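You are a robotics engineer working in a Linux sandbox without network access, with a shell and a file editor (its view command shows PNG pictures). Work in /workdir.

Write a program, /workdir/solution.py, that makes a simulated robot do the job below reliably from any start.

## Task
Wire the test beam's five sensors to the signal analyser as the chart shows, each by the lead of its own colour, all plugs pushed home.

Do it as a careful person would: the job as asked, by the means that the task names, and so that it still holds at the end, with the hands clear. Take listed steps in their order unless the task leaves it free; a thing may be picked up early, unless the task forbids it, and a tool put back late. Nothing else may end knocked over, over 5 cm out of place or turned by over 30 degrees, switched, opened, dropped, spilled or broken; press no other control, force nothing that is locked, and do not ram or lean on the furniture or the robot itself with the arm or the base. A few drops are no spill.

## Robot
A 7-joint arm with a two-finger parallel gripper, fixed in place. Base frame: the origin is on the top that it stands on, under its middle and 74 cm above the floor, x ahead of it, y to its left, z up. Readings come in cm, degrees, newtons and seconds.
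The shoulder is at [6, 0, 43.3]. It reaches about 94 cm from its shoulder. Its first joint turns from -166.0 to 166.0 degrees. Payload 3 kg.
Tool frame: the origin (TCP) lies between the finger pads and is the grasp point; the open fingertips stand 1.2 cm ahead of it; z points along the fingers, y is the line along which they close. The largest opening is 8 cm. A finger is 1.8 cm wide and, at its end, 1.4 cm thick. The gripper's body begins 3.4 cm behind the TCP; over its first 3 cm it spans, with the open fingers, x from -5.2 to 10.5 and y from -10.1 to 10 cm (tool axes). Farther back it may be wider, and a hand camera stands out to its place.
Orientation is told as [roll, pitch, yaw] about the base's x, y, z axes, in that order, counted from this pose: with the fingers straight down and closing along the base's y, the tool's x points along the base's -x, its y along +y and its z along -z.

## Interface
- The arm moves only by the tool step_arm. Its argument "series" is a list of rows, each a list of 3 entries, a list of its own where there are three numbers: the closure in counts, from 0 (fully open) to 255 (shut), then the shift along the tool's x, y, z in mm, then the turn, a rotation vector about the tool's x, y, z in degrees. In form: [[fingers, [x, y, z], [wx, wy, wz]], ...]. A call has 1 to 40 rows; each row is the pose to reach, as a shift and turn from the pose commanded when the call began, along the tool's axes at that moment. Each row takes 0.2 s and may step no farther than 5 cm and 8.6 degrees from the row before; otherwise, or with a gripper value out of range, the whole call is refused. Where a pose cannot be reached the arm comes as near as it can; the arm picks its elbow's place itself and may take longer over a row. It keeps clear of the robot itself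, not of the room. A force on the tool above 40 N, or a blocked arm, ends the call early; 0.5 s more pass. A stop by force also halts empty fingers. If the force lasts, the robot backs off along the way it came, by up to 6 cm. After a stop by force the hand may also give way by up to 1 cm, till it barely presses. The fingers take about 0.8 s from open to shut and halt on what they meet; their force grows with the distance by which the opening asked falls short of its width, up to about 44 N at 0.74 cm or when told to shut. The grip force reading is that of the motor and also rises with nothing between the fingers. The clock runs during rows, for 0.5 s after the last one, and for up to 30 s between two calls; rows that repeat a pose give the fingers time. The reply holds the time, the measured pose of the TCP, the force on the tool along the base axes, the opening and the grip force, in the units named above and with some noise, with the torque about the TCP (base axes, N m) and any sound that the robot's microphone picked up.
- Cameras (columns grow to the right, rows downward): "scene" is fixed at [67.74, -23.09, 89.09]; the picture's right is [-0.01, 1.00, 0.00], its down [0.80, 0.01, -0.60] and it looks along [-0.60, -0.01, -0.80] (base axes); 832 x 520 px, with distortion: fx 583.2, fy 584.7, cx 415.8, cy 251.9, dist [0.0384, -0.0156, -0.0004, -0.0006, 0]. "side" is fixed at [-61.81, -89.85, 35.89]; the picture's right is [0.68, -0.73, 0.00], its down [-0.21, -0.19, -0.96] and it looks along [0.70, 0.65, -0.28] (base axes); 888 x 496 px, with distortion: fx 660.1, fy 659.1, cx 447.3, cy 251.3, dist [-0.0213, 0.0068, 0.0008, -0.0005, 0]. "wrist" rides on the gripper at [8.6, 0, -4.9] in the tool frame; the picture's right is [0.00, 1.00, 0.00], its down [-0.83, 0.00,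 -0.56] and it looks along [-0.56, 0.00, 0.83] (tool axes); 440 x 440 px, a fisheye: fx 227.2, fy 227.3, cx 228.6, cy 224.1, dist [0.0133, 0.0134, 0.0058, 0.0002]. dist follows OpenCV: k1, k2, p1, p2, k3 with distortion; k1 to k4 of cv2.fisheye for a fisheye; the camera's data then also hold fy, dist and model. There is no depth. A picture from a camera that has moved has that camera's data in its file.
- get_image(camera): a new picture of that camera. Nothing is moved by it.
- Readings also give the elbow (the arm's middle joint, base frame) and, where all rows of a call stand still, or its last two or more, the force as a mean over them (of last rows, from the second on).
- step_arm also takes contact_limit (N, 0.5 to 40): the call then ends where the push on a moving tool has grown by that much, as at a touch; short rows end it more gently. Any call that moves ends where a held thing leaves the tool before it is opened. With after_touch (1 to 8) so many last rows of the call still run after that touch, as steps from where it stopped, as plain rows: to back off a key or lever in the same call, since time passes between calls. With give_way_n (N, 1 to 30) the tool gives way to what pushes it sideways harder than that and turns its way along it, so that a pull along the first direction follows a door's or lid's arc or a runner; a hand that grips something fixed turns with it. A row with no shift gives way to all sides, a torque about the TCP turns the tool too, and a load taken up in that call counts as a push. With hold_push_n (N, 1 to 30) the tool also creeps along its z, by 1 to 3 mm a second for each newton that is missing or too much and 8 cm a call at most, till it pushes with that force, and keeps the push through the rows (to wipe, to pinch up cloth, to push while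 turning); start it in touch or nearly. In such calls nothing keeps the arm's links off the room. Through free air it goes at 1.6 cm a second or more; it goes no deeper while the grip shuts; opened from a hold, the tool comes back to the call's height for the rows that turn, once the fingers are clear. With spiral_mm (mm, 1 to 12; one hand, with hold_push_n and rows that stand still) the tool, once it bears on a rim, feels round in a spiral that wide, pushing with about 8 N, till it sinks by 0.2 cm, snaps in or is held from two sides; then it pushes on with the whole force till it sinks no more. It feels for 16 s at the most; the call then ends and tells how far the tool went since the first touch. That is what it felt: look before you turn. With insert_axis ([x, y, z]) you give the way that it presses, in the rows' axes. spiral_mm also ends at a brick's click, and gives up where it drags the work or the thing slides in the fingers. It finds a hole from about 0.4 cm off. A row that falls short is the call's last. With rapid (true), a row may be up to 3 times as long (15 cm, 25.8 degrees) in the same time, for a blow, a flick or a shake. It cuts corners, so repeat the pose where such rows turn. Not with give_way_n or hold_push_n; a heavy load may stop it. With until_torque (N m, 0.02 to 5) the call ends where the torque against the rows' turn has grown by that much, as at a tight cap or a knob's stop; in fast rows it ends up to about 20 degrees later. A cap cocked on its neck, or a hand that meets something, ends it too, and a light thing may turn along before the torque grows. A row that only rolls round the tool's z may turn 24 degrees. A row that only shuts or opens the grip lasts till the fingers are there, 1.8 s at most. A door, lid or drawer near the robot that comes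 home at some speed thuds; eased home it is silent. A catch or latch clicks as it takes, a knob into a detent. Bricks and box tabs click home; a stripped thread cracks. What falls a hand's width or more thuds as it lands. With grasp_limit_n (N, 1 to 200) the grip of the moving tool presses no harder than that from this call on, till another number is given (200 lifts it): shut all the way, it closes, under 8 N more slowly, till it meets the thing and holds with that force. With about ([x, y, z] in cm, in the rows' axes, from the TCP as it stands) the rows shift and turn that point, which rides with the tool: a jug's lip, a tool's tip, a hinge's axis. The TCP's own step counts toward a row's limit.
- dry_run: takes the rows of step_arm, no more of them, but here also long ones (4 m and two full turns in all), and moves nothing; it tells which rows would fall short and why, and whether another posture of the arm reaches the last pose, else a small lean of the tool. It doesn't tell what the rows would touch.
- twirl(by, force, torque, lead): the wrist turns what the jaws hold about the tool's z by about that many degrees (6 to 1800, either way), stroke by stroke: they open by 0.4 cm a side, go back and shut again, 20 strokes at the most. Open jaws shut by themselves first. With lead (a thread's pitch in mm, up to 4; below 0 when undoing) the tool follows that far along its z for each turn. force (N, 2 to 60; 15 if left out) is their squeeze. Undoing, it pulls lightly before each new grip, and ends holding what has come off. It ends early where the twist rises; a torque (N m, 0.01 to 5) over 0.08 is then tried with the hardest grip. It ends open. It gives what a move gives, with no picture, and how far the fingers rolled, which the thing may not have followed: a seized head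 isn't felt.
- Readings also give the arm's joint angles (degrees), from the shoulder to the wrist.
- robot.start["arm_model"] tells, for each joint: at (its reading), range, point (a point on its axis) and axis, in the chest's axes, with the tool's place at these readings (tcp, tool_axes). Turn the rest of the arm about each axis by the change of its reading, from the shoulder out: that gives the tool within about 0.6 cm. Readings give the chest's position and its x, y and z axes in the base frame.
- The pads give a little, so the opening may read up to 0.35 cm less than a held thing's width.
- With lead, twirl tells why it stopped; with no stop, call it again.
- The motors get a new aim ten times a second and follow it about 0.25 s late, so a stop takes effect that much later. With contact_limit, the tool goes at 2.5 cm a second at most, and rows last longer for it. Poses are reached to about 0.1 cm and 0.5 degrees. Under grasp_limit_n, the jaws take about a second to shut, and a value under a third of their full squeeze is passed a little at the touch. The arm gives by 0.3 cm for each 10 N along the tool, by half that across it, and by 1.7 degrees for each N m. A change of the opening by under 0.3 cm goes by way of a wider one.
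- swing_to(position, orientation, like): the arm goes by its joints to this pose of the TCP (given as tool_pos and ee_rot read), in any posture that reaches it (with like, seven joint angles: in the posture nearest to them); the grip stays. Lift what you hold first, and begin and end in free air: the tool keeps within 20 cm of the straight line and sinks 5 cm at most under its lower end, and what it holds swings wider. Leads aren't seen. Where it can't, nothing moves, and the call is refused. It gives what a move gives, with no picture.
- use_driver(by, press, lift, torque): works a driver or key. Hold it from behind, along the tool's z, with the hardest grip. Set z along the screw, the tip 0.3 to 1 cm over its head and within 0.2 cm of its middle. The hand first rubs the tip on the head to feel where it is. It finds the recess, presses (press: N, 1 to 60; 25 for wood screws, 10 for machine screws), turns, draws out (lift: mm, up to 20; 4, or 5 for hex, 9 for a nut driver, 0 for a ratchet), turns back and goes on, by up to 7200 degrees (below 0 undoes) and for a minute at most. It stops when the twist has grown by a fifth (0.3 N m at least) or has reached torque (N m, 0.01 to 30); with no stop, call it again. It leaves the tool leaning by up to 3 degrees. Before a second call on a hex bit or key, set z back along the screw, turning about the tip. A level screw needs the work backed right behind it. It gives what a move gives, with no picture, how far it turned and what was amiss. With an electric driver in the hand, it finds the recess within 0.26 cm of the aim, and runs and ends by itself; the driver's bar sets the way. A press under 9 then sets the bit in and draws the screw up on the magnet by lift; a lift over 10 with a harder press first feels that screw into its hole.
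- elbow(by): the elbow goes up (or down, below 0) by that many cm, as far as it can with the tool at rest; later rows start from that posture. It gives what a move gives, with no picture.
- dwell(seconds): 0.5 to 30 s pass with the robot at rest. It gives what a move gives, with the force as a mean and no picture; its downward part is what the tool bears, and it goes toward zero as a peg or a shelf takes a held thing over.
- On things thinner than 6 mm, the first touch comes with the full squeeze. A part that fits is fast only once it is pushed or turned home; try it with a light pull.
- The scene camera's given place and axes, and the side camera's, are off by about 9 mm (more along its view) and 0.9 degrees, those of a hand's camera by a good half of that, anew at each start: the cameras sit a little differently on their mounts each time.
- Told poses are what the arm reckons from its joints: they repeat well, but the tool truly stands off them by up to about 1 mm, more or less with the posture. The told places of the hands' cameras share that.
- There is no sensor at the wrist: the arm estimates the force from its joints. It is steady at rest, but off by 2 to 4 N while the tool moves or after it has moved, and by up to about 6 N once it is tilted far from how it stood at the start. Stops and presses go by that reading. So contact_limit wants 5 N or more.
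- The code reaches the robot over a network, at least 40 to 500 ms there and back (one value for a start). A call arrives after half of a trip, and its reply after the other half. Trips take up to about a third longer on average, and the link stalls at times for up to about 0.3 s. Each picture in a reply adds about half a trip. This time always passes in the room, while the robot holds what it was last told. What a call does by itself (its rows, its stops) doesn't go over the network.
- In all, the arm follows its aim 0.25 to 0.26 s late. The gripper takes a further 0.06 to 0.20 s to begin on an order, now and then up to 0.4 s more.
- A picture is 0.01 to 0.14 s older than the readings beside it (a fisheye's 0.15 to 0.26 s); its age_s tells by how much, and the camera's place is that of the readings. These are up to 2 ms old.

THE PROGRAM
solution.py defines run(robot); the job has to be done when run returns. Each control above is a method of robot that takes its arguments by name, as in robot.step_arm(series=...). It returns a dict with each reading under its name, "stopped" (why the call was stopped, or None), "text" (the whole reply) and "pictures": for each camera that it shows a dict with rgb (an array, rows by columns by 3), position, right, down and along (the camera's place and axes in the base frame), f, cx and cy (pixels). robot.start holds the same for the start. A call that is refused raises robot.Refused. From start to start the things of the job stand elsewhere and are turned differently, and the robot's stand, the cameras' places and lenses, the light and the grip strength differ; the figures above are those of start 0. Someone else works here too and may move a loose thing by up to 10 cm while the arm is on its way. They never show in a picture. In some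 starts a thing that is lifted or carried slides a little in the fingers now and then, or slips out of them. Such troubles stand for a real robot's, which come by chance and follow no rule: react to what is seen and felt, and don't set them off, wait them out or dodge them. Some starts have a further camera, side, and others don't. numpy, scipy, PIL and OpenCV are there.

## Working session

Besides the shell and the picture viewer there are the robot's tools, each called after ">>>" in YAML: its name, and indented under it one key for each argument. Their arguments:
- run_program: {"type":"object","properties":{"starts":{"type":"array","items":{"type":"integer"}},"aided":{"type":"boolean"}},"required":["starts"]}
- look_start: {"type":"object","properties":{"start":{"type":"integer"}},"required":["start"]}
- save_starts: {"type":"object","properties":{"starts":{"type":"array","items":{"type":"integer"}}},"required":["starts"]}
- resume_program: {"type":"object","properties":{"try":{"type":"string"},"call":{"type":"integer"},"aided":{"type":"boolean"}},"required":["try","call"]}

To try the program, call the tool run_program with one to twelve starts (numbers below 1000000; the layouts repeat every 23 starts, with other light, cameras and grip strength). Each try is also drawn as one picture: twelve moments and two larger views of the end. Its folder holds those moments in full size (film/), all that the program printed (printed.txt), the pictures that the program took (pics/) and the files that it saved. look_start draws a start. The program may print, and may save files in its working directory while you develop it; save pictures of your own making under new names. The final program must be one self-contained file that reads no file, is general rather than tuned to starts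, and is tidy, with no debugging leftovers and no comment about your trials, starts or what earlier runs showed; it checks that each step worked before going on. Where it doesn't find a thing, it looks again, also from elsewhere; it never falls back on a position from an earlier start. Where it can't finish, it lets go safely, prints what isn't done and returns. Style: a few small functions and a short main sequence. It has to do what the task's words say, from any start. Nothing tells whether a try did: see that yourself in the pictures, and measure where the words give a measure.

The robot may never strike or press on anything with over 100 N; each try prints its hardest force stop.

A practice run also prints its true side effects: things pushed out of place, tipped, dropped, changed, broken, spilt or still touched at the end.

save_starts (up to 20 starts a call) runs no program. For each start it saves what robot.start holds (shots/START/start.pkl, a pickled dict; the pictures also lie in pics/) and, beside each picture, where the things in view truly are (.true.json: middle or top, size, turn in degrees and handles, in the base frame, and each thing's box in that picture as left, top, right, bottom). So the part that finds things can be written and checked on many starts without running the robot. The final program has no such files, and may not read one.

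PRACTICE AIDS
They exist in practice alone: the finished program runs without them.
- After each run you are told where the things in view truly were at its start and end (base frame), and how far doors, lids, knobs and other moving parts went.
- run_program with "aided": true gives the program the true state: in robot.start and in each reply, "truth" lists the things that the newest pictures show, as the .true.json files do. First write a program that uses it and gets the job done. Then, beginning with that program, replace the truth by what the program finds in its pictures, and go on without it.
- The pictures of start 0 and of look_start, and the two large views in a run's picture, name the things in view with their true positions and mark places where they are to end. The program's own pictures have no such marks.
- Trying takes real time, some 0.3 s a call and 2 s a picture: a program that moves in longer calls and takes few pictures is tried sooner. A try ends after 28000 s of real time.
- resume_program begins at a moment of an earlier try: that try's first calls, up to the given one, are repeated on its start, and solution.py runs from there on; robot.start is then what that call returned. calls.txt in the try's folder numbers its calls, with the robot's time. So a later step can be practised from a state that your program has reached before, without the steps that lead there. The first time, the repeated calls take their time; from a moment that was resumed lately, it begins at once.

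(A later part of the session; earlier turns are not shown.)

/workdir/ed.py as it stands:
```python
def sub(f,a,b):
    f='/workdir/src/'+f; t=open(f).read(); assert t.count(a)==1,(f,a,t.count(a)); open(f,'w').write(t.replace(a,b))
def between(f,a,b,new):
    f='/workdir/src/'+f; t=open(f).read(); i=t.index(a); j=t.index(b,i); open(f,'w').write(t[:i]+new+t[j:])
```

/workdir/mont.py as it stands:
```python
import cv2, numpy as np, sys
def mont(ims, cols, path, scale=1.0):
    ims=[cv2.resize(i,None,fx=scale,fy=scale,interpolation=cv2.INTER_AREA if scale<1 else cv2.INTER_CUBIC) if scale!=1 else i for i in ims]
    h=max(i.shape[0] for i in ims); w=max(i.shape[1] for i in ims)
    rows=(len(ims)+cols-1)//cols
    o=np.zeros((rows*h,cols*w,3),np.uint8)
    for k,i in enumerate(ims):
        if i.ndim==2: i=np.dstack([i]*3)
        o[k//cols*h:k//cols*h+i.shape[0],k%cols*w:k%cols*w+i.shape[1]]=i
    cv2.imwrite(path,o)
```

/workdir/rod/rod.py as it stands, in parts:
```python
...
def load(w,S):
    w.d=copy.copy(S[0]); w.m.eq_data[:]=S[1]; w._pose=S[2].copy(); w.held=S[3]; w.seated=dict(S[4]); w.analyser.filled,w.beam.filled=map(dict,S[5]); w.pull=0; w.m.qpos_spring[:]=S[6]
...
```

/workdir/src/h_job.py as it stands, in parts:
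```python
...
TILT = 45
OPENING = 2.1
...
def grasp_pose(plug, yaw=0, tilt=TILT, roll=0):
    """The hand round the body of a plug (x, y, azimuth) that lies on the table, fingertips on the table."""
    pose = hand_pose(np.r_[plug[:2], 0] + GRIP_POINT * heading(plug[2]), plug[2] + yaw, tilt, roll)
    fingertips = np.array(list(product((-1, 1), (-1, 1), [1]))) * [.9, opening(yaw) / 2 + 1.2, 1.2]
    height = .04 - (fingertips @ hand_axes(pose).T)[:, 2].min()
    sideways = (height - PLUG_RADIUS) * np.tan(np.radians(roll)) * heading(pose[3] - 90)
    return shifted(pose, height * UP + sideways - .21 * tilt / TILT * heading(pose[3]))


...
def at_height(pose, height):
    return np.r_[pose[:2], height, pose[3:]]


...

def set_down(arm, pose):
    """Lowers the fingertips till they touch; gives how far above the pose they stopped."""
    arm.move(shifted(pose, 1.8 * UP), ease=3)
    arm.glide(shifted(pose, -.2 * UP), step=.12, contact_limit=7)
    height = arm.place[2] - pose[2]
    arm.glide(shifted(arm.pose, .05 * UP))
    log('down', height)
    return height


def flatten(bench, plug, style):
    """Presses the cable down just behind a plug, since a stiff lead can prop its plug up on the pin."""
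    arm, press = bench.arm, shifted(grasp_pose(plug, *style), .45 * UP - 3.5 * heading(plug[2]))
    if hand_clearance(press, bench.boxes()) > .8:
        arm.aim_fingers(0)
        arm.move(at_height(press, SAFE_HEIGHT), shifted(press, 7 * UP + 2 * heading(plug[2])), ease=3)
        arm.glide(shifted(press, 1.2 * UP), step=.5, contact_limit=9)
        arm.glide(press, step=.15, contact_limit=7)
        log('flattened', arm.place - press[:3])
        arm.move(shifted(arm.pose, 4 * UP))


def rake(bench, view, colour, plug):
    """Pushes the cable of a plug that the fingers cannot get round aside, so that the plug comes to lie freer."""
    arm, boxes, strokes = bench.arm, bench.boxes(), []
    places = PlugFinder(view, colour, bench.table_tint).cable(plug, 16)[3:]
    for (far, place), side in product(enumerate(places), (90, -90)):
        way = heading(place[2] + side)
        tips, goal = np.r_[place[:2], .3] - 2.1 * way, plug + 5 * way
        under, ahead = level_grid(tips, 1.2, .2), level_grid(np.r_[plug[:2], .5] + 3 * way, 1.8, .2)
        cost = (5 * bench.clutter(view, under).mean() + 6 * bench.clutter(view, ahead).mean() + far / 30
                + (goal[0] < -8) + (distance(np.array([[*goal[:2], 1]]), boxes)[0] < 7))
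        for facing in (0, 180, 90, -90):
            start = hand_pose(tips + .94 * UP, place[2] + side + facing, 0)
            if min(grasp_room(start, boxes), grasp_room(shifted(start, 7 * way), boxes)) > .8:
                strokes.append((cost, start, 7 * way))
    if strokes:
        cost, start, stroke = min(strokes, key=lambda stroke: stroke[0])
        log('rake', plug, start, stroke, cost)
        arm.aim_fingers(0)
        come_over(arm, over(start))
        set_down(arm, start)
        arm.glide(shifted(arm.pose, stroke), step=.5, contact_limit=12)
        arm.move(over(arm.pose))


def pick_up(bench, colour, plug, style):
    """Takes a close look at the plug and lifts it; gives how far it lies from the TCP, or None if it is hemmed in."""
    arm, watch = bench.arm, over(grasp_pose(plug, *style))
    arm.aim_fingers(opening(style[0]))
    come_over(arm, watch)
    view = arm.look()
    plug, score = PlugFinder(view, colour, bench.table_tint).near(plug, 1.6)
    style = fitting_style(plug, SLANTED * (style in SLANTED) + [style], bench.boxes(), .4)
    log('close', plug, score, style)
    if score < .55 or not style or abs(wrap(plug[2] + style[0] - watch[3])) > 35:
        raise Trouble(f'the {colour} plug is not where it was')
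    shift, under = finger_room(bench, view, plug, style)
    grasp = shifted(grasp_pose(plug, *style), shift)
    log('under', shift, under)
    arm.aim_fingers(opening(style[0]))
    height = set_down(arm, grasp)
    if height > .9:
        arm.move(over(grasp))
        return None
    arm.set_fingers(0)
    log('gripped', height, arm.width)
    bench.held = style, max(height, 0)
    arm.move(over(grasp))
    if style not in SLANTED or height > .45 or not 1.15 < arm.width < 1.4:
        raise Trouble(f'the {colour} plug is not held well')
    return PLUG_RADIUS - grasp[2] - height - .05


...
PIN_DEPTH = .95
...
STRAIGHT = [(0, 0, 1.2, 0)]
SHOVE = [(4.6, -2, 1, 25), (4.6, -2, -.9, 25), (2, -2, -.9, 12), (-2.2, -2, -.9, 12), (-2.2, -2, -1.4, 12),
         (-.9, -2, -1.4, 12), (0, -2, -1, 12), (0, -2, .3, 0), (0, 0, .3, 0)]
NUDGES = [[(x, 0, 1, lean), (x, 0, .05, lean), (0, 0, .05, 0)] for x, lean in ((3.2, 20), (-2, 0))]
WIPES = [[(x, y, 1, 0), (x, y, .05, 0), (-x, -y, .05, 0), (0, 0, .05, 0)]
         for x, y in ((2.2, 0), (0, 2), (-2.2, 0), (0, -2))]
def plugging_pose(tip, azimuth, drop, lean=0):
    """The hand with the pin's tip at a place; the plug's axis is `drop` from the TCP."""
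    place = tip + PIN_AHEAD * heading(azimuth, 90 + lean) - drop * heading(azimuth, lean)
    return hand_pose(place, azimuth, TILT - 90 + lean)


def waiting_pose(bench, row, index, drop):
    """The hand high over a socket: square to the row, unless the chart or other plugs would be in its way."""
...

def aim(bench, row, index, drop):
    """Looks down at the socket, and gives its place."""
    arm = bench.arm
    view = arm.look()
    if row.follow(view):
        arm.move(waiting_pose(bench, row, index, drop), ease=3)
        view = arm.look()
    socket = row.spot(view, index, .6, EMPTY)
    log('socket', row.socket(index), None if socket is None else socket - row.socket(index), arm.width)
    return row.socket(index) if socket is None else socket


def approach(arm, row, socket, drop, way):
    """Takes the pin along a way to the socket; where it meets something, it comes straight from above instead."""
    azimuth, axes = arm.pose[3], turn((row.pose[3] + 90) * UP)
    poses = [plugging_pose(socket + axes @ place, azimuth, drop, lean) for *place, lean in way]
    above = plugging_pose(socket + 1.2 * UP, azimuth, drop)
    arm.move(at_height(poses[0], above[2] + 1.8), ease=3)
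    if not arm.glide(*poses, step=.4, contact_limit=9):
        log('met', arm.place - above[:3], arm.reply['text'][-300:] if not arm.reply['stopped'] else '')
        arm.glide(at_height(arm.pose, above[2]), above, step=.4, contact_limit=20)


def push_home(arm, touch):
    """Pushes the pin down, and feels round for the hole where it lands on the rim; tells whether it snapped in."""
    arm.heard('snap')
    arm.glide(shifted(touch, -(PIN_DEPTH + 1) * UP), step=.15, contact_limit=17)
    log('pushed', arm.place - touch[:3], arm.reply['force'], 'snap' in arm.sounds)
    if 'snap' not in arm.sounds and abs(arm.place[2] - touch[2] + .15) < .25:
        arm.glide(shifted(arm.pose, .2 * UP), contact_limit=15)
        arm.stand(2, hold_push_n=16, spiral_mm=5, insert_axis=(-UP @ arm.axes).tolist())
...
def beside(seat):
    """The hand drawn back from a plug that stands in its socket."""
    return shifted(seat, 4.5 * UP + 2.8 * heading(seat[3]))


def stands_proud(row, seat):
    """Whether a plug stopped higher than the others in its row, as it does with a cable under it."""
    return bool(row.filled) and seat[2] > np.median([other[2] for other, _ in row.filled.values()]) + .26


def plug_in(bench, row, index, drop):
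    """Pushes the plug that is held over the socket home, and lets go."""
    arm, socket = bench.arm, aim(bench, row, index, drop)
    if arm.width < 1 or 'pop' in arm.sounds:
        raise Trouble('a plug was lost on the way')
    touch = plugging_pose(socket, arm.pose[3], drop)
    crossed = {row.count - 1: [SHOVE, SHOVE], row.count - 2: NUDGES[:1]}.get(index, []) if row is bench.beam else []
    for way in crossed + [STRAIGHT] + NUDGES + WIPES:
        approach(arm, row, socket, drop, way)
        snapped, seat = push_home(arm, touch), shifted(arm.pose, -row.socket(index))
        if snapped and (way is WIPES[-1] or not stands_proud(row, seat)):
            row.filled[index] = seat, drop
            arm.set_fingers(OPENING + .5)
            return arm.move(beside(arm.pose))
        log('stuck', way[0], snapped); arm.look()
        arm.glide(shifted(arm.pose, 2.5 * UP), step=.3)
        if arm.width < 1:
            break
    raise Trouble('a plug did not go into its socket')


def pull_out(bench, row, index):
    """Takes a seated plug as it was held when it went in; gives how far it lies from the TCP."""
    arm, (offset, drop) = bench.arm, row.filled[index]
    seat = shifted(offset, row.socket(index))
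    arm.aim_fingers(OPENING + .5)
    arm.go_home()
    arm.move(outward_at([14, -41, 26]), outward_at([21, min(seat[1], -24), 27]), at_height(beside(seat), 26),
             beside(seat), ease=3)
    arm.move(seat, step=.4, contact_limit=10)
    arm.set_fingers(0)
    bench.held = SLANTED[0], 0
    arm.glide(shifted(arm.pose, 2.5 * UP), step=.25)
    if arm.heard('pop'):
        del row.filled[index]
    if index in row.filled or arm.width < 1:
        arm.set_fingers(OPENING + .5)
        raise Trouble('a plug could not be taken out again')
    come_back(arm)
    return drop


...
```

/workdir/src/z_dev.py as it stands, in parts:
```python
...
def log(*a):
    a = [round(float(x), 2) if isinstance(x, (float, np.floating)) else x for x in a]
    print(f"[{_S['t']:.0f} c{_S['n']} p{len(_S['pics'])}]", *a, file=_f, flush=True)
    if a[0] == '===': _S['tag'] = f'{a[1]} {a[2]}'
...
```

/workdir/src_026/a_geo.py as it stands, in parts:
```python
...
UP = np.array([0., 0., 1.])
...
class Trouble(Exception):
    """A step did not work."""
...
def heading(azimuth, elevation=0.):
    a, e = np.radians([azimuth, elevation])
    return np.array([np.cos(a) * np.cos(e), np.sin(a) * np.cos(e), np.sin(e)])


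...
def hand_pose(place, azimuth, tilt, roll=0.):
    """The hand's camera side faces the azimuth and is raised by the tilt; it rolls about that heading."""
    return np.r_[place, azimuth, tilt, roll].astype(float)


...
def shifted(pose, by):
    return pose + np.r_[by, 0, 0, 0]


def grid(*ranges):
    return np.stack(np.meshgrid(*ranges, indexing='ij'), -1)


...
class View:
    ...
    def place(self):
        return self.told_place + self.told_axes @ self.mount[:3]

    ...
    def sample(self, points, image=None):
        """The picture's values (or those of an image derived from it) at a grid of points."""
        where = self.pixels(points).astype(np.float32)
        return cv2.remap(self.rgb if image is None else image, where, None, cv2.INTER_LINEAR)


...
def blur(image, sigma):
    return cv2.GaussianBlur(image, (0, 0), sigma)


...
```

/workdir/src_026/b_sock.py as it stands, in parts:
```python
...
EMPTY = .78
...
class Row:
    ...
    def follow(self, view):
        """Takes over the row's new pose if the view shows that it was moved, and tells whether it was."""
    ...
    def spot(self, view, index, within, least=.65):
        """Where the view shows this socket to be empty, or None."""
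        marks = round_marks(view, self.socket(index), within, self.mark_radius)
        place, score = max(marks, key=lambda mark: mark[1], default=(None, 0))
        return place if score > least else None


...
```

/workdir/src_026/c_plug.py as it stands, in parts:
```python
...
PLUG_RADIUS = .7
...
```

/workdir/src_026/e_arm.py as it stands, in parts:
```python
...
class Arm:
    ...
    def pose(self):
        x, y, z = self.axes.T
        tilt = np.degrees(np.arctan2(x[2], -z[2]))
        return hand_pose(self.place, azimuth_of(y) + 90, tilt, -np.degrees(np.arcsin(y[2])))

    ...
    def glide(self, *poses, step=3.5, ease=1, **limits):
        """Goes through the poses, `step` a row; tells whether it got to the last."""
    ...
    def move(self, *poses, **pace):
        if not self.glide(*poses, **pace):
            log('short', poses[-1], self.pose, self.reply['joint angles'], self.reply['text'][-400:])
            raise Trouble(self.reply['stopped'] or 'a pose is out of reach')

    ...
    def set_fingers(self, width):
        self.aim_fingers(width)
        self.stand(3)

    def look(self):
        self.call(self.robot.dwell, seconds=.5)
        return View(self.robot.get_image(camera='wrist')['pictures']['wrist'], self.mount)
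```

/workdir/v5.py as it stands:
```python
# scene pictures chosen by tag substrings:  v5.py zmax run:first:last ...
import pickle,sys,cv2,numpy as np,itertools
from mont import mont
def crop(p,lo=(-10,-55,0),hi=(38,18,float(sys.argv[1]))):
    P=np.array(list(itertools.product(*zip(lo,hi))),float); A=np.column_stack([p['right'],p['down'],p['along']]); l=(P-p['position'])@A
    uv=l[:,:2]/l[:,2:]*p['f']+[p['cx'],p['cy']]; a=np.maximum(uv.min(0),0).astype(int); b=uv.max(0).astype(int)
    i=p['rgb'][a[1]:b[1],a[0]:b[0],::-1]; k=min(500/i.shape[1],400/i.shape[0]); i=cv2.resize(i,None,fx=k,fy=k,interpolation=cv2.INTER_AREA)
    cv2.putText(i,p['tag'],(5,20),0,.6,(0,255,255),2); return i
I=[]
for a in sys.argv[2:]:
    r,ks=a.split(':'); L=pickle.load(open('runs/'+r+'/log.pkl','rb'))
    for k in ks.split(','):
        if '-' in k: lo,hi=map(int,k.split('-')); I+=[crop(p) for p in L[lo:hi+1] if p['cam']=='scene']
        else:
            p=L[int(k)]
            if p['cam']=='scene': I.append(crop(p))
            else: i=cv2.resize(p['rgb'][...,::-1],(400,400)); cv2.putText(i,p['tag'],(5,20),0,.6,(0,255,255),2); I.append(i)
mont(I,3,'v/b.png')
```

```bash
cd /workdir && python - <<'E'
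from ed import *
h='h_job.py'
between(h,"def set_down(arm, pose):","def flatten",'''def set_down(arm, pose):
    """Lowers the fingertips to the pose unless something is under them; gives how far above it they stopped."""
    arm.move(shifted(pose, 1.8 * UP), ease=3)
    arm.glide(pose, step=.12, contact_limit=7)
    log('down', arm.place[2] - pose[2], arm.reply['stopped'])
    return arm.place[2] - pose[2]


''')
sub(h,"height = .04 - (fingertips","height = .11 - (fingertips")
sub(h,"fingertips on the table.","fingertips just over it.")
sub(h,"hand_pose(tips + .94 * UP,","hand_pose(tips + 1.02 * UP,")
sub(h,"return PLUG_RADIUS - grasp[2] - height - .05","return PLUG_RADIUS - grasp[2] - height")
sub(h,"or height > .45 or","or height > .4 or")
between(h,"def aim(bench","def approach",'''def aim(bench, row, index, drop):
    """Looks down at the socket; gives the view and the socket's place."""
    arm = bench.arm
    view = arm.look()
    if row.follow(view):
        arm.move(waiting_pose(bench, row, index, drop), ease=3)
        view = arm.look()
    socket = row.spot(view, index, .6, EMPTY)
    log('socket', row.socket(index), None if socket is None else socket - row.socket(index), arm.width)
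    return view, row.socket(index) if socket is None else socket


def protrusion(view, pose, drop):
    """How much farther than planned the held plug sticks out of the fingers, by its edges in the view."""
    along, across, shifts = np.arange(-.2, 4, .03), np.arange(-1, 1.01, .05), np.arange(-.6, .61, .01)
    axes = np.array([heading(pose[3], pose[4] - TILT), heading(pose[3] + 90), heading(pose[3], pose[4] - TILT + 90)])
    picture = view.sample(pose[:3] + grid(along, across, [drop])[:, :, 0] @ axes)
    steps = np.gradient(blur(np.log(picture + 12), 1), axis=0)

    def edge(at, near, far, steps=steps):
        band = (abs(across) >= near) & (abs(across) <= far)
        return np.interp(at + shifts, along, np.linalg.norm(steps[:, band].mean(1), axis=1) ** .5)

    collar = 3 * edge(.77, 0, .46) + 2 * edge(.77, 0, .46, steps - steps.mean(2, keepdims=True))
    shoulder = edge(2.16, .22, .56) + 2 * edge(2.16, 0, .12) - edge(2.16, .8, 1)
    tip = edge(3.09, 0, .12) - edge(3.09, .35, .6)
    return shifts[np.argmax(collar + shoulder + tip - .6 * shifts ** 2)]


''')
between(h,"def stands_proud","def pull_out",'''def plug_in(bench, row, index, drop):
    """Pushes the plug that is held over the socket home, and lets go. One that stops short has a cable under it."""
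    arm, (view, socket) = bench.arm, aim(bench, row, index, drop)
    if 'pop' in arm.sounds:
        raise Trouble('a plug came out on the way')
    crossed = {row.count - 1: [SHOVE, SHOVE], row.count - 2: NUDGES[:1]}.get(index, []) if row is bench.beam else []
    for way in crossed + [STRAIGHT] + NUDGES + WIPES:
        if arm.width < 1:
            raise Trouble('a plug slipped out of the fingers')
        target = socket + protrusion(view, arm.pose, drop) * UP
        touch = plugging_pose(target, arm.pose[3], drop)
        approach(arm, row, target, drop, way)
        log('out', target[2] - socket[2])
        if push_home(arm, touch) and (touch[2] - arm.place[2] > PIN_DEPTH - .1 or way is WIPES[-1]):
            row.filled[index] = shifted(arm.pose, -row.socket(index)), drop
            arm.set_fingers(OPENING + .5)
            return arm.move(beside(arm.pose))
        log('stuck', way[0]); arm.look()
        arm.glide(at_height(arm.pose, touch[2] + 3), step=.3)
        view = arm.look()
    raise Trouble('a plug did not go into its socket')


''')
E
sh mk.sh; python - <<'E'
import pickle
for s in (47,60,61,57):
    L=pickle.load(open(f'/workdir/runs/026_start{s}/log.pkl','rb')); last=None; print(s,end=': ')
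    for p in L:
        w=[t['centre'][:2] for t in p['truth'] or [] if t['name'].startswith('white plug')]
        if 'white' in p['tag']: break
        if len(w)==2 and w!=last: print(p['tag'],p['cam'][0],w,end=' | '); last=w
    print()
E
```

```text
1235 solution.py
47: 
60: 
61: 
57: 
```

```bash
cd /workdir && python - <<'E'
import pickle
for s in (47,60,61,57):
    L=pickle.load(open(f'/workdir/runs/026_start{s}/log.pkl','rb')); last=None; print(s,end=': ')
    for k,p in enumerate(L):
        w=[t['centre'][:2] for t in p['truth'] or [] if t['name'].startswith('white plug')]
        if 'white' in p['tag'] and k>9: break
        if len(w)==2 and w!=last: print(p['tag'],p['cam'][0],w,end=' | '); last=w
    print()
E
python v5.py 2 026_start60:9,10,13,14,17,18
```

```text
47: 0 white 0 w [[5.0, -16.8], [9.0, -16.9]] | 9 green 0 after s [[4.9, -16.8], [7.5, -16.8]] | 11 green 0 w [[4.8, -16.8], [6.3, -16.7]] | 12 green 0 w [[4.4, -16.8], [5.9, -16.4]] | 17 red 0 after s [[4.2, -16.8], [6.0, -16.4]] | 19 red 0 w [[4.3, -16.8], [6.0, -16.4]] | 
60: 0 white 0 w [[4.8, -18.9], [8.8, -18.9]] | 12 green 0 w [[4.9, -18.9], [7.5, -21.7]] | 19 red 0 w [[4.4, -19.0], [5.9, -21.4]] | 20 red 0 w [[4.4, -19.0], [5.9, -21.3]] | 24 yellow 0 w [[4.9, -19.0], [6.9, -20.9]] | 27 yellow 0 w [[5.0, -19.0], [6.9, -20.9]] | 28 yellow 0 w [[4.7, -19.0], [6.2, -20.7]] | 
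61: 0 white 0 w [[4.8, -18.9], [8.8, -18.9]] | 11 green 0 after s [[4.8, -18.9], [8.5, -18.5]] | 14 green 0 w [[4.8, -18.9], [6.8, -19.0]] | 21 red 0 w [[4.8, -18.9], [6.7, -19.0]] | 22 red 0 w [[4.3, -18.7], [5.7, -18.5]] | 27 yellow 0 after s [[4.2, -18.7], [5.6, -18.5]] | 29 yellow 0 w [[4.1, -18.7], [5.8, -18.4]] | 
57: 0 white 0 w [[5.0, -23.4], [8.9, -23.5]] | 8 green 0 after s [[5.1, -23.5], [9.0, -23.5]] | 11 green 1 w [[5.1, -23.7], [9.0, -23.5]] | 15 green 0 w [[5.0, -24.1], [9.0, -23.5]] | 20 red 0 after s [[5.0, -24.1], [8.1, -23.6]] | 22 red 0 w [[5.1, -24.1], [7.6, -23.6]] | 23 red 0 w [[5.0, -24.1], [6.4, -23.5]] | 
```

View /workdir/v/b.png

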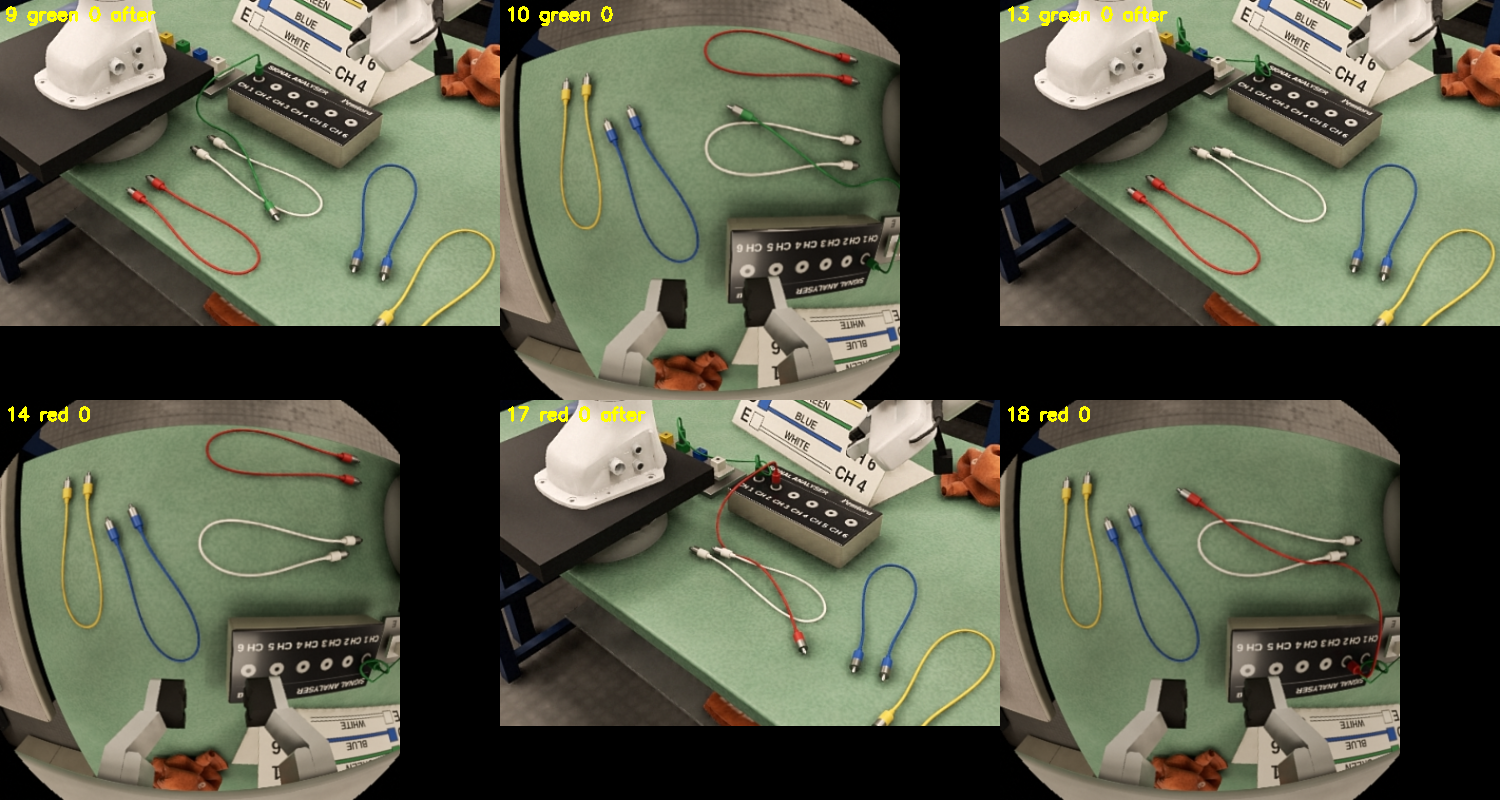

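>>> run_program:
  starts: [101,103,104,107,109,110,111,112,113,115,117,122]
  aided: true

```text
start 101: the program ran to its end; ended at 773 s after 279 calls; force stops 0; side effects: none; picture: runs/027_start101/film.png
truly, at the start (base frame, cm): red lead middle [-7.1, -36.8, 0.3]; red plug middle [-8.8, -23.9, 0.7], turned 180.0 degrees; red plug middle [-4.8, -23.9, 0.7], turned 0.0 degrees; yellow lead middle [20.0, -66.1, 0.3]; yellow plug middle [7.4, -68.3, 0.7], turned 89.0 degrees; yellow plug middle [6.8, -62.0, 0.7], turned -102.0 degrees; green lead middle [0.0, -36.9, 0.3]; green plug middle [-2.0, -23.9, 0.7], turned 180.0 degrees; green plug middle [1.9, -23.9, 0.7], turned 0.0 degrees; blue lead middle [12.2, -62.5, 0.4]; blue plug middle [-1.0, -61.5, 0.7], turned 72.0 degrees; blue plug middle [0.2, -57.5, 0.7], turned 72.0 degrees; white lead middle [7.1, -36.8, 0.3]; white plug middle [4.8, -23.9, 0.7], turned 180.0 degrees; white plug middle [8.8, -23.9, 0.7], turned 0.0 degrees; channel chart middle [47.5, -15.6, 13.3], turned -85.0 degrees
truly, at the end (base frame, cm): red lead middle [21.5, -10.4, 7.3]; red plug middle [21.9, -25.1, 6.5], turned 174.0 degrees; red plug middle [22.5, 8.0, 6.9], turned 93.0 degrees; yellow lead middle [21.7, -14.8, 7.5]; yellow plug middle [22.2, -29.1, 6.5], turned 168.0 degrees; yellow plug middle [22.5, 3.2, 6.9], turned 104.0 degrees; green lead middle [24.0, -13.3, 6.3]; green plug middle [21.6, -21.1, 6.5], turned 178.0 degrees; green plug middle [22.5, -1.6, 6.9], turned 44.0 degrees; blue lead middle [22.8, -25.0, 8.7]; blue plug middle [23.1, -41.0, 6.5], turned 177.0 degrees; blue plug middle [22.5, -6.4, 6.9], turned 45.0 degrees; white lead middle [24.3, -25.3, 7.1];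 white plug middle [22.5, -33.1, 6.5], turned 170.0 degrees; white plug middle [22.5, -11.2, 6.9], turned 61.0 degrees; signal analyser middle [22.4, -31.1, 2.6], turned -86.0 degrees
truly, parts that move: desk lamp switch slides from 0 (shut) to 2 (open) mm: -0 at the start, -0 to -0 on the way, -0 at the end
All five sensors are wired.

start 103: the program ran to its end; ended at 739 s after 303 calls; force stops 0; side effects: none; picture: runs/027_start103/film.png
truly, at the start (base frame, cm): red lead middle [-7.4, -35.2, 0.3]; red plug middle [-8.9, -22.3, 0.7], turned 178.0 degrees; red plug middle [-4.9, -22.4, 0.7], turned -2.0 degrees; yellow lead middle [9.3, -66.0, 0.3]; yellow plug middle [-3.6, -67.9, 0.7], turned -90.0 degrees; yellow plug middle [-3.6, -63.9, 0.7], turned 90.0 degrees; green lead middle [-0.1, -36.9, 0.3]; green plug middle [-2.0, -23.9, 0.7], turned 180.0 degrees; green plug middle [1.9, -23.9, 0.7], turned 0.0 degrees; blue lead middle [18.1, -59.6, 0.3]; blue plug middle [5.0, -60.4, 0.7], turned -95.0 degrees; blue plug middle [5.4, -56.5, 0.7], turned 85.0 degrees; white lead middle [7.1, -36.4, 0.3]; white plug middle [5.0, -23.4, 0.7], turned 179.0 degrees; white plug middle [8.9, -23.5, 0.7], turned 0.0 degrees
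truly, at the end (base frame, cm): red lead middle [21.9, -10.5, 7.8]; red plug middle [23.0, -25.0, 6.5], turned 167.0 degrees; red plug middle [22.5, 8.0, 6.9], turned 105.0 degrees; yellow lead middle [22.2, -14.6, 7.3]; yellow plug middle [23.0, -29.0, 6.5], turned 153.0 degrees; yellow plug middle [22.5, 3.2, 6.9], turned 74.0 degrees; green lead middle [24.4, -12.9, 5.9]; green plug middle [23.0, -21.0, 6.5], turned 167.0 degrees; green plug middle [22.5, -1.6, 6.9], turned 104.0 degrees; blue lead middle [18.8, -24.1, 9.9]; blue plug middle [22.5, -6.4, 6.9], turned -26.0 degrees; blue plug middle [23.0, -41.0, 6.6], turned 161.0 degrees; white lead middle [24.5, -25.1, 7.1]; white plug middle [23.0, -33.0, 6.5], turned 161.0 degrees; white plug middle [22.5, -11.2, 6.9], turned 47.0 degrees; signal analyser middle [23.0, -31.0, 2.6], turned -90.0 degrees
truly, parts that move: desk lamp switch slides from 0 (shut) to 2 (open) mm: -0 at the start, -0 to -0 on the way, -0 at the end
All five sensors are wired.

start 104: the program ran to its end; ended at 854 s after 355 calls; force stops 1, the hardest at 40 N; side effects: none; picture: runs/027_start104/film.png
truly, at the start (base frame, cm): red lead middle [-7.1, -31.8, 0.3]; red plug middle [-8.8, -18.9, 0.7], turned 180.0 degrees; red plug middle [-4.8, -18.9, 0.7], turned 0.0 degrees; yellow lead middle [9.3, -60.9, 0.3]; yellow plug middle [-3.6, -62.9, 0.7], turned -90.0 degrees; yellow plug middle [-3.6, -58.9, 0.7], turned 90.0 degrees; green lead middle [0.0, -31.9, 0.3]; green plug middle [-2.0, -18.9, 0.7], turned 180.0 degrees; green plug middle [1.9, -18.9, 0.7], turned 0.0 degrees; blue lead middle [11.5, -51.8, 0.3]; blue plug middle [-1.0, -55.1, 0.7], turned -84.0 degrees; blue plug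 middle [-1.5, -51.2, 0.7], turned 96.0 degrees; white lead middle [7.1, -31.8, 0.3]; white plug middle [4.8, -18.9, 0.7], turned 180.0 degrees; white plug middle [8.8, -18.9, 0.7], turned 0.0 degrees; signal analyser middle [22.3, -25.3, 2.6], turned -94.0 degrees
truly, at the end (base frame, cm): red lead middle [21.4, -5.2, 8.3]; red plug middle [22.7, -19.3, 6.5], turned 137.0 degrees; red plug middle [22.5, 13.0, 6.9], turned 89.0 degrees; yellow lead middle [22.0, -9.3, 7.4]; yellow plug middle [22.5, -23.3, 6.5], turned 150.0 degrees; yellow plug middle [22.5, 8.2, 6.9], turned 44.0 degrees; green lead middle [24.7, -7.9, 6.0]; green plug middle [23.0, -15.3, 6.5], turned 170.0 degrees; green plug middle [22.5, 3.4, 6.9], turned 150.0 degrees; blue lead middle [23.3, -20.2, 8.5]; blue plug middle [21.6, -35.3, 6.5], turned 167.0 degrees; blue plug middle [22.5, -1.4, 6.9], turned 165.0 degrees; white lead middle [24.5, -20.3, 7.1]; white plug middle [22.2, -27.3, 6.5], turned 158.0 degrees; white plug middle [22.5, -6.2, 6.9], turned 75.0 degrees; signal analyser middle [22.3, -25.3, 2.6], turned -94.0 degrees
truly, parts that move: desk lamp switch slides from 0 (shut) to 2 (open) mm: -0 at the start, -0 to -0 on the way, -0 at the end
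All five sensors are wired.

start 107: the program ran to its end; ended at 690 s after 280 calls; force stops 0; side effects: none; picture: runs/027_start107/film.png
truly, at the start (base frame, cm): red lead middle [-7.3, -31.4, 0.3]; red plug middle [-8.9, -18.5, 0.7], turned 179.0 degrees; red plug middle [-5.0, -18.6, 0.7], turned -1.0 degrees; yellow lead middle [9.3, -61.2, 0.4]; yellow plug middle [-3.6, -62.7, 0.7], turned -90.0 degrees; yellow plug middle [-3.6, -58.7, 0.7], turned -90.0 degrees; green lead middle [-0.1, -31.9, 0.3]; green plug middle [-2.0, -18.9, 0.7], turned 180.0 degrees; green plug middle [1.9, -18.9, 0.7], turned 0.0 degrees; blue lead middle [17.2, -57.9, 0.3]; blue plug middle [4.4, -55.5, 0.7], turned -110.0 degrees; blue plug middle [5.7, -51.9, 0.7], turned 70.0 degrees; white lead middle [7.1, -31.8, 0.3]; white plug middle [4.8, -18.9, 0.7], turned 180.0 degrees; white plug middle [8.8, -18.9, 0.7], turned 0.0 degrees; signal analyser middle [22.5, -24.9, 2.6], turned -101.0 degrees
truly, at the end (base frame, cm): red lead middle [22.3, -5.2, 7.8]; red plug middle [23.6, -19.0, 6.6], turned 157.0 degrees; red plug middle [22.5, 13.0, 6.9], turned 108.0 degrees; yellow lead middle [22.5, -9.2, 7.3]; yellow plug middle [22.9, -22.9, 6.5], turned 142.0 degrees; yellow plug middle [22.5, 8.2, 6.9], turned 85.0 degrees; green lead middle [26.0, -8.8, 6.5]; green plug middle [24.4, -15.0, 6.5], turned 157.0 degrees; green plug middle [22.5, 3.3, 7.0], turned 148.0 degrees; blue lead middle [20.9, -19.5, 9.7]; blue plug middle [20.6, -34.7, 6.6], turned 162.0 degrees; blue plug middle [22.6, -1.4, 7.0], turned 82.0 degrees; white lead middle [17.5, -16.9, 8.0]; white plug middle [22.1, -26.8, 6.6], turned 157.0 degrees; white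 plug middle [22.5, -6.2, 6.9], turned 156.0 degrees; signal analyser middle [22.5, -24.9, 2.6], turned -101.0 degrees
truly, parts that move: desk lamp switch slides from 0 (shut) to 2 (open) mm: -0 at the start, -0 to -0 on the way, -0 at the end
All five sensors are wired.

start 109: the program ran to its end; ended at 56 s after 32 calls; force stops 0; side effects: none; picture: runs/027_start109/film.png
truly, at the start (base frame, cm): red lead middle [-6.6, -36.8, 0.4]; red plug middle [-8.9, -23.9, 0.7], turned 0.0 degrees; red plug middle [-4.8, -23.9, 0.7], turned 0.0 degrees; yellow lead middle [9.3, -66.3, 0.5]; yellow plug middle [-3.6, -67.7, 0.7], turned -90.0 degrees; yellow plug middle [-3.6, -63.7, 0.7], turned -90.0 degrees; green lead middle [-8.4, -29.4, 0.2]; green plug middle [-4.0, -17.1, 0.7], turned -28.0 degrees; green plug middle [-0.5, -18.9, 0.7], turned -28.0 degrees; blue lead middle [18.7, -64.8, 0.3]; blue plug middle [6.6, -60.0, 0.7], turned -120.0 degrees; blue plug middle [8.6, -56.7, 0.7], turned 60.0 degrees; white lead middle [6.6, -37.8, 0.3]; white plug middle [4.7, -24.9, 0.7], turned 180.0 degrees; white plug middle [8.6, -24.9, 0.7], turned 0.0 degrees; signal analyser middle [22.1, -31.2, 2.6], turned -93.0 degrees
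truly, at the end (base frame, cm): red lead middle [-6.6, -36.8, 0.4]; red plug middle [-8.9, -23.9, 0.7], turned 0.0 degrees; red plug middle [-4.8, -23.9, 0.7], turned 0.0 degrees; yellow lead middle [9.3, -66.3, 0.5]; yellow plug middle [-3.6, -67.7, 0.7], turned -90.0 degrees; yellow plug middle [-3.6, -63.7, 0.7], turned -90.0 degrees; green lead middle [-8.4, -29.4, 0.2]; green plug middle [-4.0, -17.1, 0.7], turned -28.0 degrees; green plug middle [-0.5, -18.9, 0.7], turned -28.0 degrees; blue lead middle [18.7, -64.8, 0.3]; blue plug middle [6.6, -60.0, 0.7], turned -120.0 degrees; blue plug middle [8.6, -56.7, 0.7], turned 60.0 degrees; white lead middle [6.6, -37.8, 0.3]; white plug middle [4.7, -24.9, 0.7], turned 180.0 degrees; white plug middle [8.6, -24.9, 0.7], turned 0.0 degrees; signal analyser middle [22.1, -31.2, 2.6], turned -93.0 degrees
Nothing is wired: the sockets or the chart could not be made out.

start 110: the program ran to its end; ended at 712 s after 303 calls; force stops 0; side effects: none; picture: runs/027_start110/film.png
truly, at the start (base frame, cm): red lead middle [-7.1, -31.8, 0.3]; red plug middle [-8.8, -18.9, 0.7], turned 180.0 degrees; red plug middle [-4.8, -18.9, 0.7], turned 0.0 degrees; yellow lead middle [16.3, -65.3, 0.3]; yellow plug middle [3.6, -62.4, 0.7], turned -112.0 degrees; yellow plug middle [5.1, -58.7, 0.7], turned 69.0 degrees; green lead middle [0.0, -31.9, 0.3]; green plug middle [-1.9, -18.9, 0.7], turned 180.0 degrees; green plug middle [2.0, -18.9, 0.7], turned 0.0 degrees; blue lead middle [10.1, -55.9, 0.3]; blue plug middle [-3.0, -56.3, 0.7], turned -98.0 degrees; blue plug middle [-2.5, -52.4, 0.7], turned 83.0 degrees; white lead middle [7.1, -31.8, 0.3]; white plug middle [4.8, -18.9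, 0.7], turned 180.0 degrees; white plug middle [8.8, -18.9, 0.7], turned 0.0 degrees; channel chart middle [46.0, -6.1, 13.3], turned -87.0 degrees
truly, at the end (base frame, cm): red lead middle [20.8, -4.9, 7.1]; red plug middle [21.0, -19.7, 6.5], turned 179.0 degrees; red plug middle [22.5, 13.0, 6.9], turned 52.0 degrees; yellow lead middle [21.3, -9.6, 7.8]; yellow plug middle [22.4, -23.4, 6.5], turned 164.0 degrees; yellow plug middle [22.5, 8.2, 6.9], turned 111.0 degrees; green lead middle [22.1, -7.5, 6.4]; green plug middle [19.5, -16.0, 6.6], turned 171.0 degrees; green plug middle [22.5, 3.4, 6.9], turned 110.0 degrees; blue lead middle [25.7, -19.6, 7.8]; blue plug middle [26.8, -34.6, 6.5], turned 163.0 degrees; blue plug middle [22.5, -1.4, 6.9], turned 75.0 degrees; white lead middle [25.9, -18.6, 6.1]; white plug middle [23.9, -27.2, 6.6], turned 27.0 degrees; white plug middle [22.4, -6.2, 7.0], turned 74.0 degrees; signal analyser middle [23.1, -25.3, 2.6], turned -69.0 degrees
truly, parts that move: desk lamp switch slides from 0 (shut) to 2 (open) mm: -0 at the start, -0 to -0 on the way, -0 at the end
All five sensors are wired.

start 111: the program ran to its end; ended at 786 s after 308 calls; force stops 0; side effects: none; picture: runs/027_start111/film.png
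truly, at the start (base frame, cm): red lead middle [-7.1, -31.8, 0.3]; red plug middle [-8.8, -18.9, 0.7], turned 180.0 degrees; red plug middle [-4.8, -18.9, 0.7], turned 0.0 degrees; yellow lead middle [9.3, -61.0, 0.3]; yellow plug middle [-3.6, -62.9, 0.7], turned -90.0 degrees; yellow plug middle [-3.6, -58.9, 0.7], turned 90.0 degrees; green lead middle [0.0, -31.9, 0.3]; green plug middle [-2.0, -18.9, 0.7], turned 180.0 degrees; green plug middle [2.0, -18.9, 0.7], turned 0.0 degrees; blue lead middle [10.0, -53.5, 0.3]; blue plug middle [-2.9, -55.4, 0.7], turned -91.0 degrees; blue plug middle [-2.9, -51.4, 0.7], turned 89.0 degrees; white lead middle [7.2, -33.8, 0.3]; white plug middle [4.9, -20.9, 0.7], turned -180.0 degrees; white plug middle [8.9, -20.8, 0.7], turned 1.0 degrees; signal analyser middle [22.3, -25.2, 2.6], turned -93.0 degrees
truly, at the end (base frame, cm): red lead middle [21.5, -5.5, 8.1]; red plug middle [22.5, -19.2, 6.5], turned 153.0 degrees; red plug middle [22.5, 13.0, 6.9], turned 147.0 degrees; yellow lead middle [21.9, -9.6, 7.5]; yellow plug middle [22.4, -23.2, 6.5], turned 154.0 degrees; yellow plug middle [22.5, 8.2, 6.9], turned 112.0 degrees; green lead middle [24.6, -8.0, 6.5]; green plug middle [22.7, -15.2, 6.5], turned 166.0 degrees; green plug middle [22.5, 3.4, 6.9], turned 104.0 degrees; blue lead middle [23.2, -19.8, 8.6]; blue plug middle [22.5, -1.4, 6.9], turned -125.0 degrees; blue plug middle [21.8, -35.2, 6.5], turned 159.0 degrees; white lead middle [24.6, -20.2, 7.1]; white plug middle [22.2, -27.2, 6.5], turned 163.0 degrees; white plug middle [22.5, -6.2, 6.9], turned 76.0 degrees; signal analyser middle [22.3, -25.2, 2.6], turned -93.0 degrees
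truly, parts that move: desk lamp switch slides from 0 (shut) to 2 (open) mm: -0 at the start, -0 to -0 on the way, -0 at the end
All five sensors are wired.

start 112: the program ran to its end; ended at 682 s after 280 calls; force stops 0; side effects: none; picture: runs/027_start112/film.png
truly, at the start (base frame, cm): red lead middle [-7.1, -31.8, 0.3]; red plug middle [-8.8, -18.9, 0.7], turned 180.0 degrees; red plug middle [-4.8, -18.9, 0.7], turned 0.0 degrees; yellow lead middle [15.5, -56.1, 0.3]; yellow plug middle [4.3, -62.8, 0.7], turned -68.0 degrees; yellow plug middle [2.9, -59.2, 0.7], turned 112.0 degrees; green lead middle [0.0, -31.9, 0.3]; green plug middle [-2.0, -18.9, 0.7], turned 180.0 degrees; green plug middle [1.9, -18.9, 0.7], turned 0.0 degrees; blue lead middle [9.4, -53.6, 0.4]; blue plug middle [-3.4, -56.1, 0.7], turned 91.0 degrees; blue plug middle [-3.5, -52.1, 0.7], turned 91.0 degrees; white lead middle [7.1, -31.8, 0.3]; white plug middle [4.8, -18.9, 0.7], turned 180.0 degrees; white plug middle [8.8, -18.9, 0.7], turned 0.0 degrees
truly, at the end (base frame, cm): red lead middle [21.3, -5.3, 7.4]; red plug middle [21.8, -20.3, 6.5], turned 175.0 degrees; red plug middle [22.5, 13.0, 6.9], turned 63.0 degrees; yellow lead middle [21.9, -9.7, 7.5]; yellow plug middle [22.4, -24.2, 6.5], turned 176.0 degrees; yellow plug middle [22.5, 8.2, 6.9], turned 121.0 degrees; green lead middle [23.6, -8.1, 5.7]; green plug middle [21.2, -16.3, 6.5], turned -177.0 degrees; green plug middle [22.5, 3.4, 6.9], turned 150.0 degrees; blue lead middle [24.0, -20.2, 8.4]; blue plug middle [24.2, -36.1, 6.5], turned -179.0 degrees; blue plug middle [22.5, -1.4, 6.9], turned 62.0 degrees; white lead middle [24.7, -20.2, 7.0]; white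 plug middle [23.0, -28.2, 6.5], turned 173.0 degrees; white plug middle [22.5, -6.2, 6.9], turned 74.0 degrees; signal analyser middle [22.7, -26.2, 2.6], turned -81.0 degrees
truly, parts that move: desk lamp switch slides from 0 (shut) to 2 (open) mm: -0 at the start, -0 to -0 on the way, -0 at the end
All five sensors are wired.

start 113: the program ran to its end; ended at 744 s after 303 calls; force stops 0; side effects: none; picture: runs/027_start113/film.png
truly, at the start (base frame, cm): red lead middle [-7.1, -31.8, 0.3]; red plug middle [-8.8, -18.9, 0.7], turned 180.0 degrees; red plug middle [-4.8, -18.9, 0.7], turned 0.0 degrees; yellow lead middle [9.3, -61.2, 0.5]; yellow plug middle [-3.6, -62.9, 0.7], turned -90.0 degrees; yellow plug middle [-3.6, -58.8, 0.7], turned -90.0 degrees; green lead middle [0.0, -31.9, 0.3]; green plug middle [-2.0, -18.9, 0.7], turned 180.0 degrees; green plug middle [1.9, -18.9, 0.7], turned 0.0 degrees; blue lead middle [17.1, -59.6, 0.3]; blue plug middle [4.6, -55.8, 0.7], turned -116.0 degrees; blue plug middle [6.3, -52.2, 0.7], turned 64.0 degrees; white lead middle [7.1, -31.8, 0.3]; white plug middle [4.8, -18.9, 0.7], turned 180.0 degrees; white plug middle [8.8, -18.9, 0.7], turned 0.0 degrees; signal analyser middle [23.5, -26.7, 2.6], turned -81.0 degrees
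truly, at the end (base frame, cm): red lead middle [21.8, -5.5, 7.5]; red plug middle [22.5, -20.8, 6.5], turned 169.0 degrees; red plug middle [22.5, 13.0, 6.9], turned 96.0 degrees; yellow lead middle [22.1, -9.6, 7.5]; yellow plug middle [23.1, -24.7, 6.6], turned 164.0 degrees; yellow plug middle [22.5, 8.2, 6.9], turned 60.0 degrees; green lead middle [23.8, -8.0, 5.9]; green plug middle [21.9, -16.8, 6.5], turned 179.0 degrees; green plug middle [22.5, 3.4, 6.9], turned 88.0 degrees; blue lead middle [24.5, -20.4, 8.1]; blue plug middle [25.0, -36.6, 6.5], turned 168.0 degrees; blue plug middle [22.5, -1.4, 6.9], turned 72.0 degrees; white lead middle [25.0, -21.1, 7.3]; white plug middle [23.8, -28.7, 6.5], turned 171.0 degrees; white plug middle [22.5, -6.2, 6.9], turned 154.0 degrees; signal analyser middle [23.5, -26.7, 2.6], turned -81.0 degrees
truly, parts that move: desk lamp switch slides from 0 (shut) to 2 (open) mm: -0 at the start, -0 to -0 on the way, -0 at the end
All five sensors are wired.

start 115: the program ran to its end; ended at 789 s after 326 calls; force stops 0; side effects: none; picture: runs/027_start115/film.png
truly, at the start (base frame, cm): red lead middle [-7.1, -31.8, 0.3]; red plug middle [-8.8, -18.9, 0.7], turned 180.0 degrees; red plug middle [-4.8, -18.9, 0.7], turned 0.0 degrees; yellow lead middle [9.3, -60.9, 0.3]; yellow plug middle [-3.6, -62.9, 0.7], turned -90.0 degrees; yellow plug middle [-3.6, -58.9, 0.7], turned 90.0 degrees; green lead middle [0.0, -31.9, 0.3]; green plug middle [-2.0, -18.9, 0.7], turned 180.0 degrees; green plug middle [1.9, -18.9, 0.7], turned 0.0 degrees; blue lead middle [11.5, -51.8, 0.3]; blue plug middle [-1.1, -55.0, 0.7], turned -85.0 degrees; blue plug middle [-1.5, -51.0, 0.7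], turned 96.0 degrees; white lead middle [7.1, -33.2, 0.3]; white plug middle [5.0, -20.2, 0.7], turned 180.0 degrees; white plug middle [8.9, -20.3, 0.7], turned 0.0 degrees; signal analyser middle [23.2, -26.3, 2.6], turned -89.0 degrees
truly, at the end (base frame, cm): red lead middle [21.9, -5.9, 7.9]; red plug middle [23.0, -20.2, 6.5], turned 165.0 degrees; red plug middle [22.5, 12.9, 7.0], turned 165.0 degrees; yellow lead middle [22.0, -9.7, 8.0]; yellow plug middle [23.1, -24.2, 6.5], turned 138.0 degrees; yellow plug middle [22.5, 8.2, 6.9], turned 62.0 degrees; green lead middle [24.5, -8.2, 5.9]; green plug middle [22.9, -16.3, 6.5], turned 168.0 degrees; green plug middle [22.5, 3.4, 6.9], turned 145.0 degrees; blue lead middle [24.0, -20.6, 8.4]; blue plug middle [23.5, -36.2, 6.5], turned 158.0 degrees; blue plug middle [22.5, -1.4, 6.9], turned 148.0 degrees; white lead middle [25.1, -20.5, 7.1]; white plug middle [23.3, -28.3, 6.5], turned 169.0 degrees; white plug middle [22.4, -6.2, 7.0], turned 75.0 degrees; signal analyser middle [23.2, -26.3, 2.6], turned -89.0 degrees
truly, parts that move: desk lamp switch slides from 0 (shut) to 2 (open) mm: -0 at the start, -0 to -0 on the way, -0 at the end
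All five sensors are wired.

start 117: the program ran to its end; ended at 980 s after 390 calls; force stops 0; side effects: none; picture: runs/027_start117/film.png
truly, at the start (base frame, cm): red lead middle [-7.2, -32.1, 0.3]; red plug middle [-8.9, -19.2, 0.7], turned 180.0 degrees; red plug middle [-4.9, -19.2, 0.7], turned 0.0 degrees; yellow lead middle [15.2, -61.5, 0.3]; yellow plug middle [2.2, -63.1, 0.7], turned -92.0 degrees; yellow plug middle [2.4, -59.1, 0.7], turned 88.0 degrees; green lead middle [0.0, -31.9, 0.3]; green plug middle [-2.0, -18.9, 0.7], turned 180.0 degrees; green plug middle [1.9, -18.9, 0.7], turned 0.0 degrees; blue lead middle [11.9, -52.9, 0.3]; blue plug middle [-0.9, -55.0, 0.7], turned -89.0 degrees; blue plug middle [-1.0, -51.1, 0.7], turned 91.0 degrees; white lead middle [7.1, -31.8, 0.3]; white plug middle [4.8, -18.9, 0.7], turned 180.0 degrees; white plug middle [8.8, -18.9, 0.7], turned 0.0 degrees; signal analyser middle [22.7, -25.5, 2.6], turned -89.0 degrees
truly, at the end (base frame, cm): red lead middle [21.7, -5.6, 8.3]; red plug middle [22.5, -19.5, 6.6], turned 157.0 degrees; red plug middle [22.5, 13.0, 6.9], turned 124.0 degrees; yellow lead middle [21.9, -9.5, 7.7]; yellow plug middle [22.6, -23.5, 6.5], turned 162.0 degrees; yellow plug middle [22.5, 8.2, 6.9], turned 104.0 degrees; green lead middle [24.2, -8.5, 6.3]; green plug middle [22.4, -15.5, 6.6], turned 167.0 degrees; green plug middle [22.5, 3.4, 6.9], turned 41.0 degrees; blue lead middle [23.4, -20.2, 8.9]; blue plug middle [22.9, -35.5, 6.5], turned 160.0 degrees; blue plug middle [22.5, -1.4, 6.9], turned 58.0 degrees; white lead middle [23.5, -20.8, 7.8]; white plug middle [22.7, -27.5, 6.5], turned 158.0 degrees; white plug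 middle [22.5, -6.2, 6.9], turned 156.0 degrees; signal analyser middle [22.7, -25.5, 2.6], turned -89.0 degrees
truly, parts that move: desk lamp switch slides from 0 (shut) to 2 (open) mm: -0 at the start, -0 to -0 on the way, -0 at the end
All five sensors are wired.

start 122: the program ran to its end; ended at 1150 s after 491 calls; force stops 0; side effects: hk white lead a is still touched; picture: runs/027_start122/film.png
truly, at the start (base frame, cm): red lead middle [-7.1, -36.8, 0.3]; red plug middle [-8.8, -23.9, 0.7], turned 180.0 degrees; red plug middle [-4.8, -23.9, 0.7], turned 0.0 degrees; yellow lead middle [9.3, -66.3, 0.4]; yellow plug middle [-3.6, -67.7, 0.7], turned -90.0 degrees; yellow plug middle [-3.6, -63.7, 0.7], turned -90.0 degrees; green lead middle [0.0, -36.9, 0.3]; green plug middle [-2.0, -23.9, 0.7], turned 180.0 degrees; green plug middle [1.9, -23.9, 0.7], turned 0.0 degrees; blue lead middle [16.7, -62.9, 0.3]; blue plug middle [3.7, -61.1, 0.7], turned -108.0 degrees; blue plug middle [4.9, -57.5, 0.7], turned 73.0 degrees; white lead middle [7.1, -36.8, 0.3]; white plug middle [4.8, -23.9, 0.7], turned 180.0 degrees; white plug middle [8.8, -23.9, 0.7], turned 0.0 degrees; signal analyser middle [22.9, -30.8, 2.6], turned -108.0 degrees
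truly, at the end (base frame, cm): red lead middle [25.0, -10.4, 7.4]; red plug middle [24.8, -25.0, 6.5], turned 143.0 degrees; red plug middle [22.5, 8.0, 6.9], turned 88.0 degrees; yellow lead middle [27.7, -11.8, 5.7]; yellow plug middle [23.5, -28.8, 6.6], turned 136.0 degrees; yellow plug middle [29.0, 1.7, 1.3], turned -37.0 degrees; green lead middle [26.0, -13.5, 6.0]; green plug middle [26.0, -21.2, 6.5], turned 149.0 degrees; green plug middle [22.5, -1.6, 6.9], turned 121.0 degrees; blue lead middle [17.5, -62.0, 0.3]; blue plug middle [5.2, -60.6, 0.7], turned -102.0 degrees; blue plug middle [4.9, -57.5, 0.7], turned -109.0 degrees; white lead middle [12.0, -33.4, 4.3]; white plug middle [22.1, -32.7, 8.6], turned 141.0 degrees; white plug middle [1.3, -49.8, 0.7], turned -32.0 degrees; signal analyser middle [22.9, -30.8, 2.6], turned -108.0 degrees
truly, parts that move: desk lamp switch slides from 0 (shut) to 2 (open) mm: -0 at the start, -0 to -0 on the way, -0 at the end
```

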